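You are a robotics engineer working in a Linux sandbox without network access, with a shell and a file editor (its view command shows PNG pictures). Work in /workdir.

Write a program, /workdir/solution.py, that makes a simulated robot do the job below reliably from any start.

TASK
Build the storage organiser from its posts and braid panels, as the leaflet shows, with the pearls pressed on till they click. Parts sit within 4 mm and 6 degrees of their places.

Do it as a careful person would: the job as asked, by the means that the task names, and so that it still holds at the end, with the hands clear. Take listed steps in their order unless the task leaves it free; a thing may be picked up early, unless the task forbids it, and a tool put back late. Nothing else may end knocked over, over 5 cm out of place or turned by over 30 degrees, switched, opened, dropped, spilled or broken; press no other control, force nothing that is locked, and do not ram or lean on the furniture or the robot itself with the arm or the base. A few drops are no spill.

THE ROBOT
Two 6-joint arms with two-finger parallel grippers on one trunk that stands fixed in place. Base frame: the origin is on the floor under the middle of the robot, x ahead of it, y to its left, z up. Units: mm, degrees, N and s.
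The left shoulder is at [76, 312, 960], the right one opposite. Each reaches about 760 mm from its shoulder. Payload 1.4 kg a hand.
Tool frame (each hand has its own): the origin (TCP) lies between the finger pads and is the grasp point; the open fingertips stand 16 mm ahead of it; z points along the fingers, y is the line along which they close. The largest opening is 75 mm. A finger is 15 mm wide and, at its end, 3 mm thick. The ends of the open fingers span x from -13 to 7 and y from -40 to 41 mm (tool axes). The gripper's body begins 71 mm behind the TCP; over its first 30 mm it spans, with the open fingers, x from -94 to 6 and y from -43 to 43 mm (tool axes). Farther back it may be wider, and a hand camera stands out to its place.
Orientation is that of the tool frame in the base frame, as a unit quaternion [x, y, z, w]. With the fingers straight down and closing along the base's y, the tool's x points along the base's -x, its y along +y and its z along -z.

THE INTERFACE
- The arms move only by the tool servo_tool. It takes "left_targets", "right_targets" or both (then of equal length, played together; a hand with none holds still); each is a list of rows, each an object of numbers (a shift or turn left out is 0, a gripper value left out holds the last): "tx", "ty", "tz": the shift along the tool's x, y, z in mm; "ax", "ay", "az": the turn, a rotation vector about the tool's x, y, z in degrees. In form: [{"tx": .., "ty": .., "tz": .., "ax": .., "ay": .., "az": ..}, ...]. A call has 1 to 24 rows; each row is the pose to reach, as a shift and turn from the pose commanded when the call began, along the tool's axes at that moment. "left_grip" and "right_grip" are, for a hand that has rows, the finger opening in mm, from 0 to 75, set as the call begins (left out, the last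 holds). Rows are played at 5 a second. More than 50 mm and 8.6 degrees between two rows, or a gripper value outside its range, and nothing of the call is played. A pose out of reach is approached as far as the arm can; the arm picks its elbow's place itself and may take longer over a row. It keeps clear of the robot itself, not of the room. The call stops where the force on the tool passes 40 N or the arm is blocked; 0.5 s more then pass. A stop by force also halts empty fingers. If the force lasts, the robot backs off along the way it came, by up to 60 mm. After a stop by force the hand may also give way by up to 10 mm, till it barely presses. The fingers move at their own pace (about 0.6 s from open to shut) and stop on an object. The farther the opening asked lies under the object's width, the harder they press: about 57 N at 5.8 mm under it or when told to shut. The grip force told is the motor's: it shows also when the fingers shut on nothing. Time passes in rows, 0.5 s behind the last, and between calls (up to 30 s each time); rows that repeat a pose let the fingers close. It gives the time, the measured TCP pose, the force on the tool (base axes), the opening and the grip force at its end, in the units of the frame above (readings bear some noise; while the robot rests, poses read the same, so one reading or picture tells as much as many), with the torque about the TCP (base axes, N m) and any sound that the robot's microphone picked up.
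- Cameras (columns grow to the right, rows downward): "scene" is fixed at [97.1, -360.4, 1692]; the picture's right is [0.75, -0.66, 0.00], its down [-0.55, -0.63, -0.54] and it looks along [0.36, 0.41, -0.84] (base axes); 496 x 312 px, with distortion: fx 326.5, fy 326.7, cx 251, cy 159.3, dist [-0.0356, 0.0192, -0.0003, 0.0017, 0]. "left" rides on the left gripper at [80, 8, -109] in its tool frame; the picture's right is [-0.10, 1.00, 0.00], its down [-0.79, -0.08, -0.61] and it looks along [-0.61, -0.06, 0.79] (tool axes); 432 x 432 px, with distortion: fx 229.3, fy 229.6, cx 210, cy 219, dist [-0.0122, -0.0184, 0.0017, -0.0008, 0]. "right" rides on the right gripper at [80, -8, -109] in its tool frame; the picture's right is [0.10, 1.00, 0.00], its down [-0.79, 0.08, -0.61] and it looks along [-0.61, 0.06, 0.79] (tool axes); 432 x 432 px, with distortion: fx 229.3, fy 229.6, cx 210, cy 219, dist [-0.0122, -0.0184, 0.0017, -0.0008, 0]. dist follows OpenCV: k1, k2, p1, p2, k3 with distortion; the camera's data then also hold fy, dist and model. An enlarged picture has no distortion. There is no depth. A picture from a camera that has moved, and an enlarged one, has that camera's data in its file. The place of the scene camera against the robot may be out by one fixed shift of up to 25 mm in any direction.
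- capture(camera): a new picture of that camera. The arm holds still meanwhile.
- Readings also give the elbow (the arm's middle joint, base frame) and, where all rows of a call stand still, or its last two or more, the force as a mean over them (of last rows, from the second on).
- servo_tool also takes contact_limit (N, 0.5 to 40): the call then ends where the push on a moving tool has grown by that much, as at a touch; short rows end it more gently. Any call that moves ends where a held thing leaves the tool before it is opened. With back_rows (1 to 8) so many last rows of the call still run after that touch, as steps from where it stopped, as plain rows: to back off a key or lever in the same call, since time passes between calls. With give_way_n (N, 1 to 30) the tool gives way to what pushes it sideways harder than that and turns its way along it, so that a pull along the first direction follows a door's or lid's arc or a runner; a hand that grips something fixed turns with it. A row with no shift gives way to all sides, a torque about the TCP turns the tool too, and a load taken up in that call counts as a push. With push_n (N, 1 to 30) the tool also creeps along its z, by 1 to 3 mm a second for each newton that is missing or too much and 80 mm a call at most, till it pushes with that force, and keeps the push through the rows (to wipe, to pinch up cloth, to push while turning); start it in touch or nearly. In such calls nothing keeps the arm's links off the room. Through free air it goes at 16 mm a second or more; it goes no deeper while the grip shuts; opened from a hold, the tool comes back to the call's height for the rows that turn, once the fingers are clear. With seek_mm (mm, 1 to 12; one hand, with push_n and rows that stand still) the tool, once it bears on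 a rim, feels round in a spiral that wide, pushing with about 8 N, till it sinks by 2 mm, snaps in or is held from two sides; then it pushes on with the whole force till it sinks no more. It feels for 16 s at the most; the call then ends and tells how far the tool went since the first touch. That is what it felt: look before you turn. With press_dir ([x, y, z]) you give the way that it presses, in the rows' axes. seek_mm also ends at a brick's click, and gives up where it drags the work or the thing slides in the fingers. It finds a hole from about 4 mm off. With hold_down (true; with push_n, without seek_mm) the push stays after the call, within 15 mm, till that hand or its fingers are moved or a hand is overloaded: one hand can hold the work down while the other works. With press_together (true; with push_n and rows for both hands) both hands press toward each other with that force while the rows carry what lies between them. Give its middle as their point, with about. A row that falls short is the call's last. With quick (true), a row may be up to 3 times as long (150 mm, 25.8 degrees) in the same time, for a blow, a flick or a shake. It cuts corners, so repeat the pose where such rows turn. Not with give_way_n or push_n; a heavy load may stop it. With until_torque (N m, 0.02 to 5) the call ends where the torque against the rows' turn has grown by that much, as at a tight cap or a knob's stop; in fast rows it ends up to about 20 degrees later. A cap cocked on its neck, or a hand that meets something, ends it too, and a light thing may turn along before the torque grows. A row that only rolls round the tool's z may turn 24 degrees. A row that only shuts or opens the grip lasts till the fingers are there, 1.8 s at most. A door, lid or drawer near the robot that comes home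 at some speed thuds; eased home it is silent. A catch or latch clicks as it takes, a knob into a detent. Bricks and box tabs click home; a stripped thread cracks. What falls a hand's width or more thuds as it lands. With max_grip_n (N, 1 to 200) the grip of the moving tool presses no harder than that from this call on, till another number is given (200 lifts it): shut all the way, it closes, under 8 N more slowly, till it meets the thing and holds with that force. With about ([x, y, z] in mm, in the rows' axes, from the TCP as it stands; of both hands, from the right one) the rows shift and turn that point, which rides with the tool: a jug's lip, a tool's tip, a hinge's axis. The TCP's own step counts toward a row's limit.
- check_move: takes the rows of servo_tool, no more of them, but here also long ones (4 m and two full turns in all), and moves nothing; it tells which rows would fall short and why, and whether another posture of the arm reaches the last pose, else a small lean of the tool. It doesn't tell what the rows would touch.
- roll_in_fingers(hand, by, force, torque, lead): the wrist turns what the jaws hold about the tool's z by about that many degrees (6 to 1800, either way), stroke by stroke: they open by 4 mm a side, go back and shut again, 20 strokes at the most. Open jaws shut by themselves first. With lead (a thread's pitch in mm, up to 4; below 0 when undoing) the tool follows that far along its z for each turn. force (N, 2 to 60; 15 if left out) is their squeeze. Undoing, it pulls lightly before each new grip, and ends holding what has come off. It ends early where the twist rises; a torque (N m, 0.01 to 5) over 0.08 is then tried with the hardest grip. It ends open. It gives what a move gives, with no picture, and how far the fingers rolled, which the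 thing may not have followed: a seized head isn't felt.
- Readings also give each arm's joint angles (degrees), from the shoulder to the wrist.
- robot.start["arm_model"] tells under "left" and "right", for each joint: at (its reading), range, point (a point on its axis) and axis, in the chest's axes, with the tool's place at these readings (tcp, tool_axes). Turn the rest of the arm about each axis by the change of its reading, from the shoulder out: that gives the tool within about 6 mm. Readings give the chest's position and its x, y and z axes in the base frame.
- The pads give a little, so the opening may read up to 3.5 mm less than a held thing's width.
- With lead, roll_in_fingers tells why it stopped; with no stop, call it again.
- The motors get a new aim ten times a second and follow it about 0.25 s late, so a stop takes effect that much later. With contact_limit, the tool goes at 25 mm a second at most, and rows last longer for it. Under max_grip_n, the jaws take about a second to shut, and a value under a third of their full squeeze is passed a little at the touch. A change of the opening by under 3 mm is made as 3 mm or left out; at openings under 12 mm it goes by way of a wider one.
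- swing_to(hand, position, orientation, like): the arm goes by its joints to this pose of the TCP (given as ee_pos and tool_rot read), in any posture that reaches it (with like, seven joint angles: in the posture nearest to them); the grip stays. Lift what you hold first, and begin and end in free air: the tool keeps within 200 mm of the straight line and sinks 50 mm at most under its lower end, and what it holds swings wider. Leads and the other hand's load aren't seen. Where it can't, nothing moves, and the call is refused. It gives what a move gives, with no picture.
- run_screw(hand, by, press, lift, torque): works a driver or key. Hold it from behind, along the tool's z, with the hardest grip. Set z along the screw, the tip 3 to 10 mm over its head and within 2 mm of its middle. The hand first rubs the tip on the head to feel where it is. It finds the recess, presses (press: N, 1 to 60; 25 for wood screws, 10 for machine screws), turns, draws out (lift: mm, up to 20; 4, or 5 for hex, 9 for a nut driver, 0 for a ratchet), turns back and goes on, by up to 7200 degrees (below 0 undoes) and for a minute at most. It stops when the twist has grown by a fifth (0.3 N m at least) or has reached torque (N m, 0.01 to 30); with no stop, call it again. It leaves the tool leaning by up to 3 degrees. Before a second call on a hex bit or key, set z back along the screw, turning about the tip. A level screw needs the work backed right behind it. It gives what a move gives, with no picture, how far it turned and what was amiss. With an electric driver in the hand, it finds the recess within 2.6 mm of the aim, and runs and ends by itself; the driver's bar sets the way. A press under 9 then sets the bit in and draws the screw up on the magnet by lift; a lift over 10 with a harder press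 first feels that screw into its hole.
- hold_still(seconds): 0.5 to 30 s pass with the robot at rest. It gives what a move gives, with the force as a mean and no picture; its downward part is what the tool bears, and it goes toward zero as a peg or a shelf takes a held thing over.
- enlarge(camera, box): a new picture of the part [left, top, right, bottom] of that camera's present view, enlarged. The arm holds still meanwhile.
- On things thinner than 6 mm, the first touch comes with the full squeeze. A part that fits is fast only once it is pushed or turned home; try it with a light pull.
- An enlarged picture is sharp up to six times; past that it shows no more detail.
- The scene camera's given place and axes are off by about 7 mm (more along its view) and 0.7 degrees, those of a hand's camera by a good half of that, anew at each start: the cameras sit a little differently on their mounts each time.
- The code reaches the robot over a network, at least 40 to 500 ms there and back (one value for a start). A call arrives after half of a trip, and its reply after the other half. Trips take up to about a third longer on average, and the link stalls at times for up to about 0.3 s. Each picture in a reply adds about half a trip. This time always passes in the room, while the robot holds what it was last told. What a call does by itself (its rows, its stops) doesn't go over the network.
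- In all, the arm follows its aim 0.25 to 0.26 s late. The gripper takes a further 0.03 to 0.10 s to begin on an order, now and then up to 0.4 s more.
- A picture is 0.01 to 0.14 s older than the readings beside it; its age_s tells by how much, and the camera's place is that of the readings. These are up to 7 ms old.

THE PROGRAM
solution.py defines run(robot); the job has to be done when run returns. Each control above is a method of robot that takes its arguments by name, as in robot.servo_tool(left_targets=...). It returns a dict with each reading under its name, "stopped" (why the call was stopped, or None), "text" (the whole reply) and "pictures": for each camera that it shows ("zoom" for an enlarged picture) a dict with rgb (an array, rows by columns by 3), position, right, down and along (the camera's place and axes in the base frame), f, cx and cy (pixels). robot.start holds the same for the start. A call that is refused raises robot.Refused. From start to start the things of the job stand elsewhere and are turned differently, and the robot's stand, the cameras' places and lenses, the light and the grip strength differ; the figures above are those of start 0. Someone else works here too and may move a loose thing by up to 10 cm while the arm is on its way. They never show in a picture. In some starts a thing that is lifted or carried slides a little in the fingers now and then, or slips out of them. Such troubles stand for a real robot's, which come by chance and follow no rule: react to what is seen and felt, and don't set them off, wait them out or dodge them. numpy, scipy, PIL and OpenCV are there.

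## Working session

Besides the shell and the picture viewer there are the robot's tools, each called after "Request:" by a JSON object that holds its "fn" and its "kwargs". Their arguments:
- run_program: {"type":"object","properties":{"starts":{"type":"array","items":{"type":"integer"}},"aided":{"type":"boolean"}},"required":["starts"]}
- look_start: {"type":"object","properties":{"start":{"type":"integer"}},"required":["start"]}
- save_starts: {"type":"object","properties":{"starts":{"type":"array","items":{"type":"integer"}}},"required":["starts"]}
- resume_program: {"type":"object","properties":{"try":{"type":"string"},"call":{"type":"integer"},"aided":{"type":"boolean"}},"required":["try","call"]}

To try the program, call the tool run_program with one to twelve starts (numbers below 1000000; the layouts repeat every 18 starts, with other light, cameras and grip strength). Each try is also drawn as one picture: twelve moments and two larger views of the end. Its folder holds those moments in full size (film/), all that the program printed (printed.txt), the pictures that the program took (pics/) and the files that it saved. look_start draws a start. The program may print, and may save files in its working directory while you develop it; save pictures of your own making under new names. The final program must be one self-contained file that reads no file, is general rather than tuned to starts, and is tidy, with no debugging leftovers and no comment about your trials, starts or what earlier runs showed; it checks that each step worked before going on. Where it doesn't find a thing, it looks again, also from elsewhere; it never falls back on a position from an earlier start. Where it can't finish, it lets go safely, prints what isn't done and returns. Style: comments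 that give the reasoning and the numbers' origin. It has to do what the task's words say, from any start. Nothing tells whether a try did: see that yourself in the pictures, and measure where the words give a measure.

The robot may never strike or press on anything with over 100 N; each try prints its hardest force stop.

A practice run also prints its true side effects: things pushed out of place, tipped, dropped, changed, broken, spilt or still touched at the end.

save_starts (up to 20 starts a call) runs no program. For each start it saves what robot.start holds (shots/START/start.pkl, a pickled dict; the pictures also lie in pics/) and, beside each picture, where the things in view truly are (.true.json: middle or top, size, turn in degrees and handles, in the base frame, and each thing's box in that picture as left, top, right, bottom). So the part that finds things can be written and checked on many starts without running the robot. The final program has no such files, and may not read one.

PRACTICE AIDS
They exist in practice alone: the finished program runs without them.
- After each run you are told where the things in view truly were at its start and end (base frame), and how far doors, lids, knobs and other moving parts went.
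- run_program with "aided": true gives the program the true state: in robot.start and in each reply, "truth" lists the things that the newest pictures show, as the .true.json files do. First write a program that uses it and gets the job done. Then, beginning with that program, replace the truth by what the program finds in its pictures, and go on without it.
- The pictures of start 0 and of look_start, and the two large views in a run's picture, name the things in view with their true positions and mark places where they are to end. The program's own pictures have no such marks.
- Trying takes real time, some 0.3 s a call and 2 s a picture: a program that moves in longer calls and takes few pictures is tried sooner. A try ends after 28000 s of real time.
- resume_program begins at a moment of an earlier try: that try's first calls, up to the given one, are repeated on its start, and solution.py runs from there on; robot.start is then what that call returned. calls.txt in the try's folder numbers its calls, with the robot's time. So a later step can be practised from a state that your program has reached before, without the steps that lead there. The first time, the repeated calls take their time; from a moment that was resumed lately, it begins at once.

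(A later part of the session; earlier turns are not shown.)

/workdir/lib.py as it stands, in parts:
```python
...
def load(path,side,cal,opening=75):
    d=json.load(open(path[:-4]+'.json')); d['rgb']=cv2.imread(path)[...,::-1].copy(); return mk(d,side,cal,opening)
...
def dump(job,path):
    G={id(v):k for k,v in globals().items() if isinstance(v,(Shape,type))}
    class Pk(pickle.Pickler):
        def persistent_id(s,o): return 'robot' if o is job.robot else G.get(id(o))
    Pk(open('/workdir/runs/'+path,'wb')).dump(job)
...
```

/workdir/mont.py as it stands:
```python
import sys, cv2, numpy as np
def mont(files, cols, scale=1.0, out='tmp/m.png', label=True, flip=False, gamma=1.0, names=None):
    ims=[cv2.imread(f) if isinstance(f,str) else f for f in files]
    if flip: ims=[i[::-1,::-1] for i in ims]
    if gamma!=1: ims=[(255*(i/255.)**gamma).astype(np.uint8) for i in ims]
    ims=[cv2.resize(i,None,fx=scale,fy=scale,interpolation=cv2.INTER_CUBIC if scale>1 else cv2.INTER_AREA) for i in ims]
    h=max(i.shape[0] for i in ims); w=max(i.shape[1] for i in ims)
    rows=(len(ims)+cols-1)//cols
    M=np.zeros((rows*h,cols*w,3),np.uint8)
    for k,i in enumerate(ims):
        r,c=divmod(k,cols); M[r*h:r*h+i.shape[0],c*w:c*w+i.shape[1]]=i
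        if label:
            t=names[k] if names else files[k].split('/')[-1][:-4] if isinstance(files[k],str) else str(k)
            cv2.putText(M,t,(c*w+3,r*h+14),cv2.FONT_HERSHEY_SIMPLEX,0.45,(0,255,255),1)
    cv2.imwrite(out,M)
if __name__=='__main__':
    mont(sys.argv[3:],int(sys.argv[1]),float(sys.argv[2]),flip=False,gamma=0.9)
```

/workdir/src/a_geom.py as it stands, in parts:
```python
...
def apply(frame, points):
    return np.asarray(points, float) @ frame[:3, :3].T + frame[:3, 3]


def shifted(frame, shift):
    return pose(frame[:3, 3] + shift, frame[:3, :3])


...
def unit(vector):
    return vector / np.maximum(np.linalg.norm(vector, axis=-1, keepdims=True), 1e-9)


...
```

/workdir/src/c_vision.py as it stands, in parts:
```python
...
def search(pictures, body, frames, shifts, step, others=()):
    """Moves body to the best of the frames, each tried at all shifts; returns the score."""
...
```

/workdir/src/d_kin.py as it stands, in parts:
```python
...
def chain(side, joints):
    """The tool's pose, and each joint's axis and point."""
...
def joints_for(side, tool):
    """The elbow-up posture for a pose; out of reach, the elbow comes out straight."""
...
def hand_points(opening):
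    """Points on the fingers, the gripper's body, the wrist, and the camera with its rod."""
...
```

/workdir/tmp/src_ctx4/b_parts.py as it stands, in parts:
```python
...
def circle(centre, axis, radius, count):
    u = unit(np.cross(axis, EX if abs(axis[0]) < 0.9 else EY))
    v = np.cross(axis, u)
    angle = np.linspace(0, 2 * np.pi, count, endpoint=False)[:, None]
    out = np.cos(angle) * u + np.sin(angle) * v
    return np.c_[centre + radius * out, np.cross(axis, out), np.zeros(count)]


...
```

```bash
cd /workdir; cat > tmp/q2.py <<'E'
from lib import *
import re,collections
out=pickle.load(open('runs/025_start8/probe.pkl','rb'))
C=collections.Counter(); data=[]
for a,b,t in out:
    m=re.search(r'\(row (\d): (.*?); short by ([\d.]+) mm and ([\d.]+)',t)
    if not m: C[t[:50]]+=1; continue
    C[m[1],m[2]]+=1
    if m[1]=='2':
        d=unit(b[:3,3]-a[:3,3]); T=shifted(b,-d*float(m[3])); data.append((m[2],T,joints_for(1,T)))
for k,v in C.items(): print(v,k)
pickle.dump(data,open('tmp/body.pkl','wb'))
for why in set(d[0] for d in data):
    J=np.array([d[2] for d in data if d[0]==why]); print(why,J.min(0),J.max(0))
for why,T,j in [d for d in data if 'body' in d[0]][::4]:
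    P=apply(T,hand_points(75)); r=np.hypot(P[:,0]-60,P[:,1]-300); k=r.argmin(); pts=chain(1,j)[2]
    print(T[:3,3].round(),j.round(),'near',r[k].round(),P[k].round(),hand_points(75)[k].round(),'j4',pts[3].round())
E
timeout 100 python3 tmp/q2.py
```

```text
300 ('2', "the arm would meet the robot's body")
31 ('2', 'joint 4 at its end (1 is at the shoulder)')
1 ('2', "the arm can't take that pose from this posture")
4 ('2', 'joint 3 at its end (1 is at the shoulder)')
the arm can't take that pose from this posture [ 92.25 -44.09 140.32  84.39 135.    90.87] [ 92.25 -44.09 140.32  84.39 135.    90.87]
the arm would meet the robot's body [-63.45 -59.02 114.33 -50.49  30.37 -92.25] [ 85.09  38.34 174.17  85.39 149.5   90.87]
joint 3 at its end (1 is at the shoulder) [-13.24 -11.18 175.59 -45.1   90.    -0.  ] [ 19.44 -10.5  176.   -44.82  90.     0.  ]
joint 4 at its end (1 is at the shoulder) [ -82.32  -44.15  140.35  -90.89   31.31 -112.46] [101.95  39.3  171.6   88.48 148.91 110.82]
[232. 118. 765.] [ 59.  38. 114.  44. 101. -31.] near 201.0 [215. 171. 911.] [ 100.  -19. -119.] j4 [241.   1. 977.]
[241. 109. 765.] [ 47.  20. 136.  14.  90.   0.] near 144.0 [159. 195. 865.] [ 100.    0. -119.] j4 [ 242.  108. 1009.]
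[315.  30. 765.] [ 52.  29. 123.   7. 113.  46.] near 271.0 [170.  53. 818.] [ 100.   19. -119.] j4 [ 255.   51. 1000.]
[228. 123. 765.] [ 18.  23. 165. -34.  34. -60.] near 139.0 [196. 270. 901.] [ -44.  -36. -195.] j4 [200. 255. 953.]
[177. 176. 840.] [ 31.  14. 131.  53.  80.  27.] near 122.0 [125. 196. 986.] [ 100.   19. -119.] j4 [ 295.  161. 1052.]
[214. 137. 840.] [ 37. -13. 150.  24.  66. -50.] near 140.0 [199. 284. 893.] [ 100.  -19. -119.] j4 [ 196.  196. 1076.]
[274.  74. 840.] [ 47.  -5. 155. -15.  90.  -0.] near 156.0 [167. 186. 853.] [ 100.    0. -119.] j4 [ 178.  175. 1041.]
[324.  20. 840.] [ 63.  18. 136. -14. 139.  42.] near 267.0 [179.  60. 976.] [ -44.   36. -195.] j4 [ 181.   66. 1018.]
[127. 229. 960.] [ 21. -50. 138.  81.  62. -68.] near 31.0 [  68.  270. 1014.] [  7. -60. -66.] j4 [ 116.  279. 1199.]
[219. 131. 960.] [ 47. -59. 158.  21.  90.   0.] near 69.0 [  99.  243. 1066.] [ -10.  -11. -195.] j4 [  92.  267. 1118.]
[232. 158. 765.] [ 42.  13. 146.  14.  83. -42.] near 144.0 [202. 275. 865.] [ 100.  -19. -119.] j4 [ 226.  150. 1010.]
[282. 117. 765.] [ 39.  14. 151. -15.  90.  -0.] near 142.0 [170. 210. 818.] [ 100.    0. -119.] j4 [219. 169. 995.]
[323.  83. 765.] [ 52.  25. 140. -13. 127.  48.] near 238.0 [167.  87. 778.] [ 100.   19. -119.] j4 [215. 103. 979.]
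[199. 186. 840.] [ 39.  19. 123.  57.  90.   0.] near 127.0 [158. 219. 986.] [ 100.    0. -119.] j4 [ 294.  107. 1051.]
[180. 201. 840.] [ 36. -18. 152.  39.  97.  41.] near 91.0 [ 66. 210. 933.] [  94.   19. -111.] j4 [ 186.  209. 1085.]
[217. 171. 840.] [ 16. -21. 161.  20.  49. -61.] near 114.0 [ 171.  274. 1009.] [ -44.  -36. -195.] j4 [ 184.  264. 1058.]
[291. 110. 840.] [ 39.  -5. 171. -47.  90.  -0.] near 135.0 [171. 223. 946.] [ -10.   11. -195.] j4 [147. 228. 998.]
[138. 236. 960.] [ 34. -39. 134.  78.  96.  39.] near 54.0 [ 114.  294. 1024.] [  7.  60. -66.] j4 [ 144.  243. 1205.]
[234. 157. 960.] [ 39. -45. 145.  34.  90.  -0.] near 70.0 [114. 255. 973.] [ 100.    0. -119.] j4 [ 127.  245. 1161.]
[186. 226. 765.] [ 30.  28. 136.  36.  90.  -0.] near 93.0 [140. 253. 911.] [ 100.    0. -119.] j4 [292. 163. 976.]
[271. 176. 765.] [ 28.  17. 141.  15.  97.  42.] near 163.0 [151. 164. 865.] [ 100.   19. -119.] j4 [ 277.  184. 1010.]
[238. 195. 765.] [  8.   7. 168. -16.  49. -60.] near 117.0 [177. 289. 934.] [ -44.  -36. -195.] j4 [191. 282. 983.]
[295. 162. 765.] [ 55.  25. 161. -36. 144.  54.] near 164.0 [144. 160. 901.] [ -44.   36. -195.] j4 [156. 162. 950.]
[213. 210. 840.] [ 34. -12. 148.  37.  83. -41.] near 107.0 [165. 320. 940.] [ 100.  -19. -119.] j4 [ 209.  201. 1085.]
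[229. 201. 840.] [ 30. -29. 161.  18.  90.  -0.] near 50.0 [103. 275. 893.] [ 100.    0. -119.] j4 [ 158.  242. 1070.]
[319. 147. 840.] [ 45.   1. 144.   7. 127.  50.] near 202.0 [165. 127. 853.] [ 100.   19. -119.] j4 [ 212.  149. 1055.]
[146. 249. 960.] [ 36. -40. 134.  78.  84. -39.] near 53.0 [  83.  252. 1024.] [  7. -60. -66.] j4 [ 142.  241. 1205.]
[219. 206. 960.] [ 30. -39. 137.  52.  90.  -0.] near 39.0 [  94.  280. 1013.] [ 100.    0. -119.] j4 [ 149.  248. 1190.]
[263. 181. 960.] [ 30. -58. 158.  20.  90.  -0.] near 72.0 [ 116.  254. 1066.] [ -10.  -11. -195.] j4 [ 102.  275. 1118.]
[230. 240. 765.] [ 23.   6. 156.  11.  83. -41.] near 109.0 [161. 339. 865.] [ 100.  -19. -119.] j4 [ 227.  231. 1010.]
[306. 213. 765.] [ 19.  10. 157. -17.  90.   0.] near 115.0 [168. 262. 818.] [ 100.    0. -119.] j4 [229. 240. 995.]
[315. 210. 765.] [ 36.  16. 156. -17. 128.  52.] near 176.0 [167. 160. 778.] [ 100.   19. -119.] j4 [211. 192. 980.]
[189. 254. 840.] [ 19.  11. 134.  54.  90.   0.] near 84.0 [139. 272. 986.] [ 100.    0. -119.] j4 [ 306.  213. 1051.]
[192. 253. 840.] [ 16. -23. 155.  41.  97.  41.] near 80.0 [ 96. 228. 933.] [  80.   19. -109.] j4 [ 196.  262. 1085.]
[235. 238. 840.] [ -7. -26. 163.  25.  48. -64.] near 99.0 [ 157.  319. 1009.] [ -44.  -36. -195.] j4 [ 175.  313. 1059.]
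[316. 210. 840.] [ 44.  -2. 158.  -6. 144.  54.] near 162.0 [168. 179. 976.] [ -44.   36. -195.] j4 [ 179.  184. 1025.]
[149. 269. 960.] [ -8. -51. 138.  83.  62. -70.] near 28.0 [  77.  278. 1014.] [  7. -60. -66.] j4 [ 116.  308. 1199.]
[175. 259. 960.] [ 65. -44. 140.  84. 135.  90.] near 43.0 [ 102.  292. 1002.] [  7.  60. -66.] j4 [  97.  222. 1183.]
[193. 277. 765.] [ -9.  24. 143.  31.  81.  25.] near 87.0 [138. 262. 911.] [ 100.   19. -119.] j4 [296. 336. 977.]
[252. 266. 765.] [ -1.   1. 165.  -4.  65. -52.] near 119.0 [158. 367. 814.] [  94.  -19. -111.] j4 [ 203.  303. 1001.]
[319. 254. 765.] [ 10.  15. 171. -50.  90.  -0.] near 108.0 [166. 281. 778.] [ 100.    0. -119.] j4 [182. 278. 966.]
[207. 274. 840.] [ 28.  10. 136.  52.  99. -26.] near 101.0 [161. 307. 986.] [ 100.  -19. -119.] j4 [ 283.  183. 1052.]
[246. 267. 840.] [ 10.  -9. 146.  33.  90.   0.] near 70.0 [129. 288. 940.] [ 100.    0. -119.] j4 [ 248.  267. 1084.]
[207. 274. 840.] [ 25. -35. 162.  37. 116.  57.] near 80.0 [140. 301. 894.] [  7.  60. -66.] j4 [ 151.  257. 1077.]
[260. 265. 840.] [-26. -15. 165.  16.  31. -73.] near 108.0 [146. 364. 976.] [ -44.  -36. -195.] j4 [ 173.  356. 1033.]
[157. 283. 960.] [  5. -40. 134.  78.  96.  39.] near 52.0 [ 107.  322. 1024.] [  7.  60. -66.] j4 [ 158.  292. 1205.]
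[283. 261. 960.] [ 10. -44. 145.  34.  90.  -0.] near 71.0 [130. 288. 973.] [ 100.    0. -119.] j4 [ 146.  285. 1161.]
[161. 300. 765.] [ -0.  22. 147.  31.  90.  -0.] near 48.0 [108. 300. 911.] [ 100.    0. -119.] j4 [285. 300. 976.]
[253. 300. 765.] [ -3.   8. 153.  12.  97.  42.] near 119.0 [155. 229. 865.] [ 100.   19. -119.] j4 [ 254.  310. 1010.]
[279. 300. 765.] [-21.   9. 166. -17.  50. -58.] near 128.0 [178. 350. 934.] [ -44.  -36. -195.] j4 [192. 351. 982.]
[265. 300. 765.] [ 36.  19. 170. -24. 149.  72.] near 109.0 [136. 222. 901.] [ -44.   36. -195.] j4 [163. 225. 958.]
[206. 300. 840.] [  4. -21. 154.  40.  83. -41.] near 84.0 [119. 360. 926.] [  88.  -19. -103.] j4 [ 207.  290. 1085.]
[252. 300. 840.] [ -0. -30. 162.  18.  90.  -0.] near 46.0 [106. 300. 893.] [ 100.    0. -119.] j4 [ 170.  300. 1070.]
[288. 300. 840.] [ 20. -15. 157.  15. 130.  57.] near 137.0 [ 187.  250. 1009.] [ -44.   36. -195.] j4 [ 200.  249. 1057.]
[169. 300. 960.] [ -0. -37. 133.  74.  90.  -0.] near 3.0 [  57.  300. 1053.] [  94.    0. -111.] j4 [ 171.  300. 1204.]
[161. 300. 960.] [ 25. -50. 138.  81. 118.  67.] near 34.0 [  91.  315. 1014.] [  7.  60. -66.] j4 [ 116.  274. 1199.]
[188. 330. 765.] [  6.  23. 144.  31.  99. -25.] near 83.0 [132. 342. 911.] [ 100.  -19. -119.] j4 [294. 276. 977.]
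[270. 349. 765.] [-13.  12. 147.  10.  90.  -0.] near 97.0 [154. 322. 865.] [ 100.    0. -119.] j4 [ 272.  350. 1009.]
[262. 348. 765.] [ -3.   4. 162.  -4. 114.  51.] near 128.0 [169. 233. 818.] [ 100.   19. -119.] j4 [ 216.  308. 1001.]
[277. 351. 765.] [-45.  21. 168. -30.  32. -66.] near 122.0 [133. 398. 901.] [ -44.  -36. -195.] j4 [155. 396. 955.]
[209. 335. 840.] [-31.  10. 135.  52.  81.  26.] near 105.0 [165. 300. 986.] [ 100.   19. -119.] j4 [ 280.  430. 1052.]
[207. 335. 840.] [-28. -34. 162.  36.  64. -56.] near 82.0 [142. 304. 894.] [  7. -60. -66.] j4 [ 151.  349. 1077.]
[323. 362. 840.] [-13. -16. 163. -12.  90.  -0.] near 115.0 [172. 326. 853.] [ 100.    0. -119.] j4 [ 188.  330. 1041.]
[158. 323. 960.] [ -8. -39. 134.  78.  84. -39.] near 54.0 [ 111.  281. 1024.] [  7. -60. -66.] j4 [ 161.  314. 1205.]
[238. 342. 960.] [-13. -40. 137.  53.  90.   0.] near 37.0 [  96.  308. 1013.] [ 100.    0. -119.] j4 [ 158.  323. 1190.]
[180. 328. 960.] [ 31. -44. 140.  83. 135.  90.] near 44.0 [ 101.  316. 1002.] [  7.  60. -66.] j4 [ 134.  255. 1183.]
[223. 386. 765.] [-43.  29. 132.  36.  80.  28.] near 135.0 [189. 341. 911.] [ 100.   19. -119.] j4 [268. 495. 977.]
[257. 404. 765.] [-37.   6. 159.  -4.  66. -50.] near 139.0 [112. 429. 818.] [ 100.  -19. -119.] j4 [ 195.  403. 1001.]
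[313. 434. 765.] [-28.  17. 165. -47.  90.  -0.] near 131.0 [176. 361. 778.] [ 100.    0. -119.] j4 [190. 369. 966.]
[187. 367. 840.] [-10.   9. 137.  52.  99. -26.] near 96.0 [131. 365. 986.] [ 100.  -19. -119.] j4 [ 304.  342. 1052.]
[226. 388. 840.] [-28.  -9. 146.  34.  90.  -0.] near 69.0 [121. 332. 940.] [ 100.    0. -119.] j4 [ 228.  389. 1084.]
[216. 382. 840.] [-15. -26. 158.  30. 115.  54.] near 105.0 [161. 270. 894.] [  80.   19. -109.] j4 [ 181.  333. 1077.]
[243. 397. 840.] [-63. -14. 165.  14.  31. -72.] near 110.0 [ 92. 406. 976.] [ -44.  -36. -195.] j4 [ 117.  415. 1032.]
[155. 351. 960.] [-28. -37. 133.  74.  90.  -0.] near 3.0 [  63.  302. 1046.] [  88.    0. -103.] j4 [ 157.  351. 1204.]
[148. 347. 960.] [ -3. -50. 138.  81. 118.  67.] near 33.0 [  79.  327. 1014.] [  7.  60. -66.] j4 [ 121.  303. 1199.]
```

```bash
cd /workdir; cat > tmp/q3.py <<'E'
from lib import *
data=[d for d in pickle.load(open('tmp/body.pkl','rb')) if 'body' in d[0]]
P=np.vstack([apply(T,hand_points(75)) for _,T,j in data])
ims=[]
for z0,z1 in ((750,820),(820,870),(870,900),(900,950),(950,1000),(1000,1100)):
    im=np.full((640,300,3),255,np.uint8); Q=P[(P[:,2]>=z0)&(P[:,2]<z1)]
    for x in range(0,300,50): im[:,x]=200
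    for y in range(0,640,100): im[y]=200
    for x,y,z in Q:
        if 0<=x<300 and 0<=540-y<640: im[int(540-y),int(x)]=0
    cv2.circle(im,(60,240),50,(0,0,255)); cv2.putText(im,str(z0),(5,630),0,.6,(255,0,0)); ims.append(im[:,:250])
cv2.imwrite('tmp/m.png',np.hstack(ims))
E
timeout 100 python3 tmp/q3.py
```

```text
(no output)
```

View /workdir/tmp/m.png

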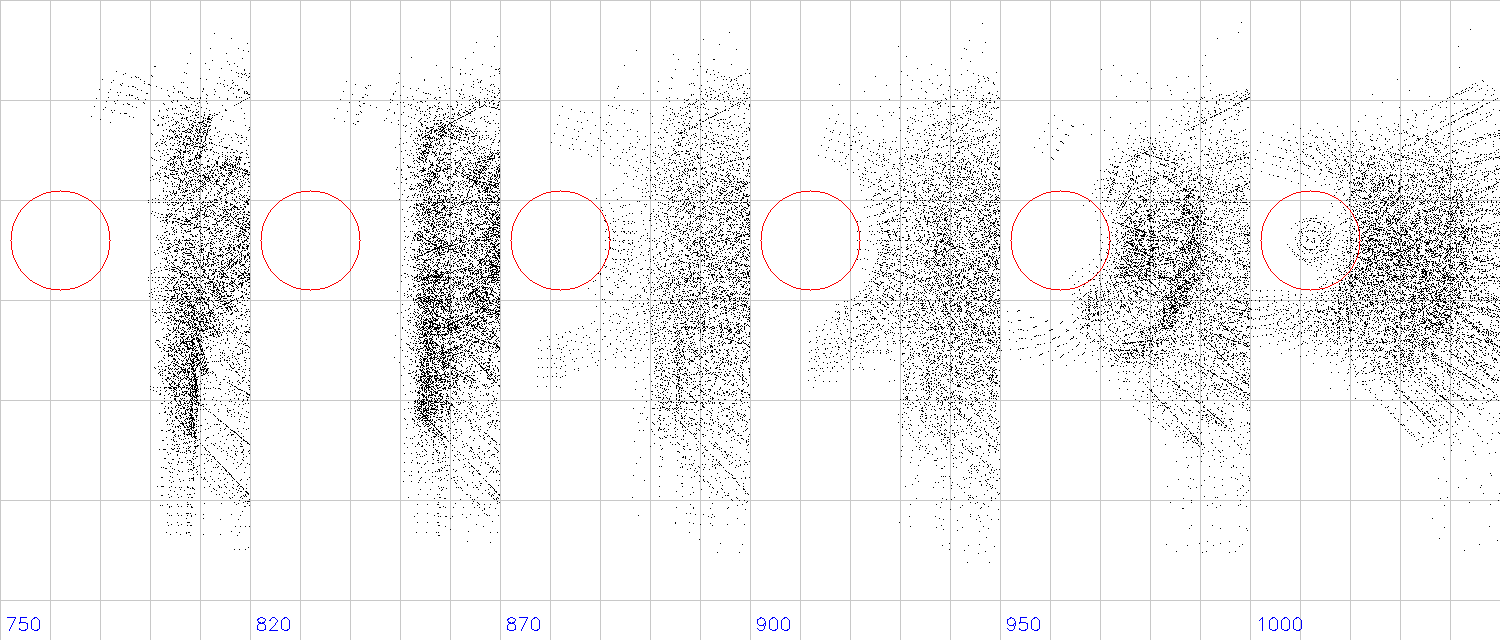

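```bash
cd /workdir && wc -l src/*.py && cat ed.py build.py exp/main.py exp/common.py
```

```text
   135 src/a_geom.py
   164 src/b_parts.py
   285 src/c_vision.py
   194 src/d_kin.py
   155 src/e_arm.py
   164 src/f_plan.py
   265 src/g_find.py
   764 src/h_job.py
  2126 total
def sub(path,old,new,count=1):
    path='/workdir/'+path; s=open(path).read(); assert old in s,(path,old[:70]); open(path,'w').write(s.replace(old,new,count))
def between(path,a,b,new):
    path='/workdir/'+path; s=open(path).read(); i=s.index(a); j=s.index(b,i+1) if b else len(s); open(path,'w').write(s[:i]+new+s[j:])
A,B,C,D,E,F,G,J=['src/'+n+'.py' for n in 'a_geom b_parts c_vision d_kin e_arm f_plan g_find h_job'.split()]
import sys,glob
out=''.join(open(f).read() for f in sorted(glob.glob('/workdir/src/[a-y]_*.py')))
for f in sys.argv[1:]: out+='\n\n'+open(f).read()
open('/workdir/solution.py','w').write(out); compile(out,'s','exec'); print(len(out.splitlines()),'lines')
RESUME=None
LIMIT=300; MOST_SETBACKS=2
def run(robot):
    job=restore(Counted(robot),RESUME) if RESUME else Job(Counted(robot))
    if RESUME: job.survey=lambda: None
    step=Job.step
    def logged(self):
        if not self.pending:
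            s=self.__dict__.pop('survey',None); save(self)
            if s: self.survey=s
            if COUNT[0]>LIMIT: raise Stuck('limit')
        step(self)
    Job.step=logged
    try: job.build(); print('done',job.setbacks,COUNT[0],round(time.process_time()))
    except (Stuck,Trouble) as e: print('STUCK',e,COUNT[0],job.setbacks,len(job.built())); P('STUCK',e)
    P('END',[pl.kind for pl in job.places if not pl.part])
import pickle, os, time
np.set_printoptions(precision=1,suppress=True,linewidth=200)
LOG=open('log.txt','w'); COUNT=[0,0]
def P(*a): print(*[round(float(x),2) if isinstance(x,(float,np.floating)) else x for x in a],file=LOG,flush=True)
def dbg(pic,bodies,name,others=()):
    scale=1.25
    im=cv2.resize((255*(pic.rgb[...,::-1]/255.)**.7).astype(np.uint8),None,fx=scale,fy=scale,interpolation=cv2.INTER_CUBIC)
    cols=[(0,255,0),(0,0,255),(255,0,255),(255,255,0),(255,0,0)]
    for i,b in enumerate(bodies):
        for u,v in pic.project(apply(b.pose,pic.visible_edges(b,list(bodies)+list(others))[:,:3])):
            cv2.circle(im,(int(round((u+.5)*scale-.5)),int(round((v+.5)*scale-.5))),1,cols[i%5],-1)
    cv2.imwrite(name+'.jpg',im[::-1,::-1])
def _trace(self,what,pic,bodies,*a):
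    P('  ',COUNT[0],what,*a)
    for i,p in enumerate(pic or []): dbg(p,bodies,'d%04d%s'%(COUNT[0],'abcdefghij'[i]),[q.hand for q in pic])
Job.trace=_trace
class Counted:
    def __init__(s,r): s.r=r; s.start=r.start; s.Refused=r.Refused
    def __getattr__(s,n):
        f=getattr(s.r,n)
        def g(**k):
            COUNT[0]+=1; r=f(**k)
            odd=[l[:200] for l in r['text'].split('\n') if l and not l.startswith(('t:','left_','right_','chest','stops so far','left joints allow','right joints allow'))]
            if odd and n not in ('capture','enlarge'): P('  !',COUNT[0],n,odd)
            return r
        return g
def save(job):
    G={id(v):k for k,v in globals().items() if isinstance(v,(Shape,type)) and getattr(v,'__module__','')==Job.__module__}
    class Pk(pickle.Pickler):
        def persistent_id(s,o): return 'robot' if o is job.robot else G.get(id(o))
    with open('state%d.pkl'%COUNT[0],'wb') as f: Pk(f).dump(job)
    P('== saved',COUNT[0],round(time.process_time()),round(time.time()-T0))
def restore(robot,path):
    class Up(pickle.Unpickler):
        def persistent_load(s,k): return robot if k=='robot' else globals()[k]
    COUNT[0]=int(path.split('state')[1][:-4])
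    job=Up(open('/workdir/runs/'+path,'rb')).load()
    return job
T0=time.time()
```

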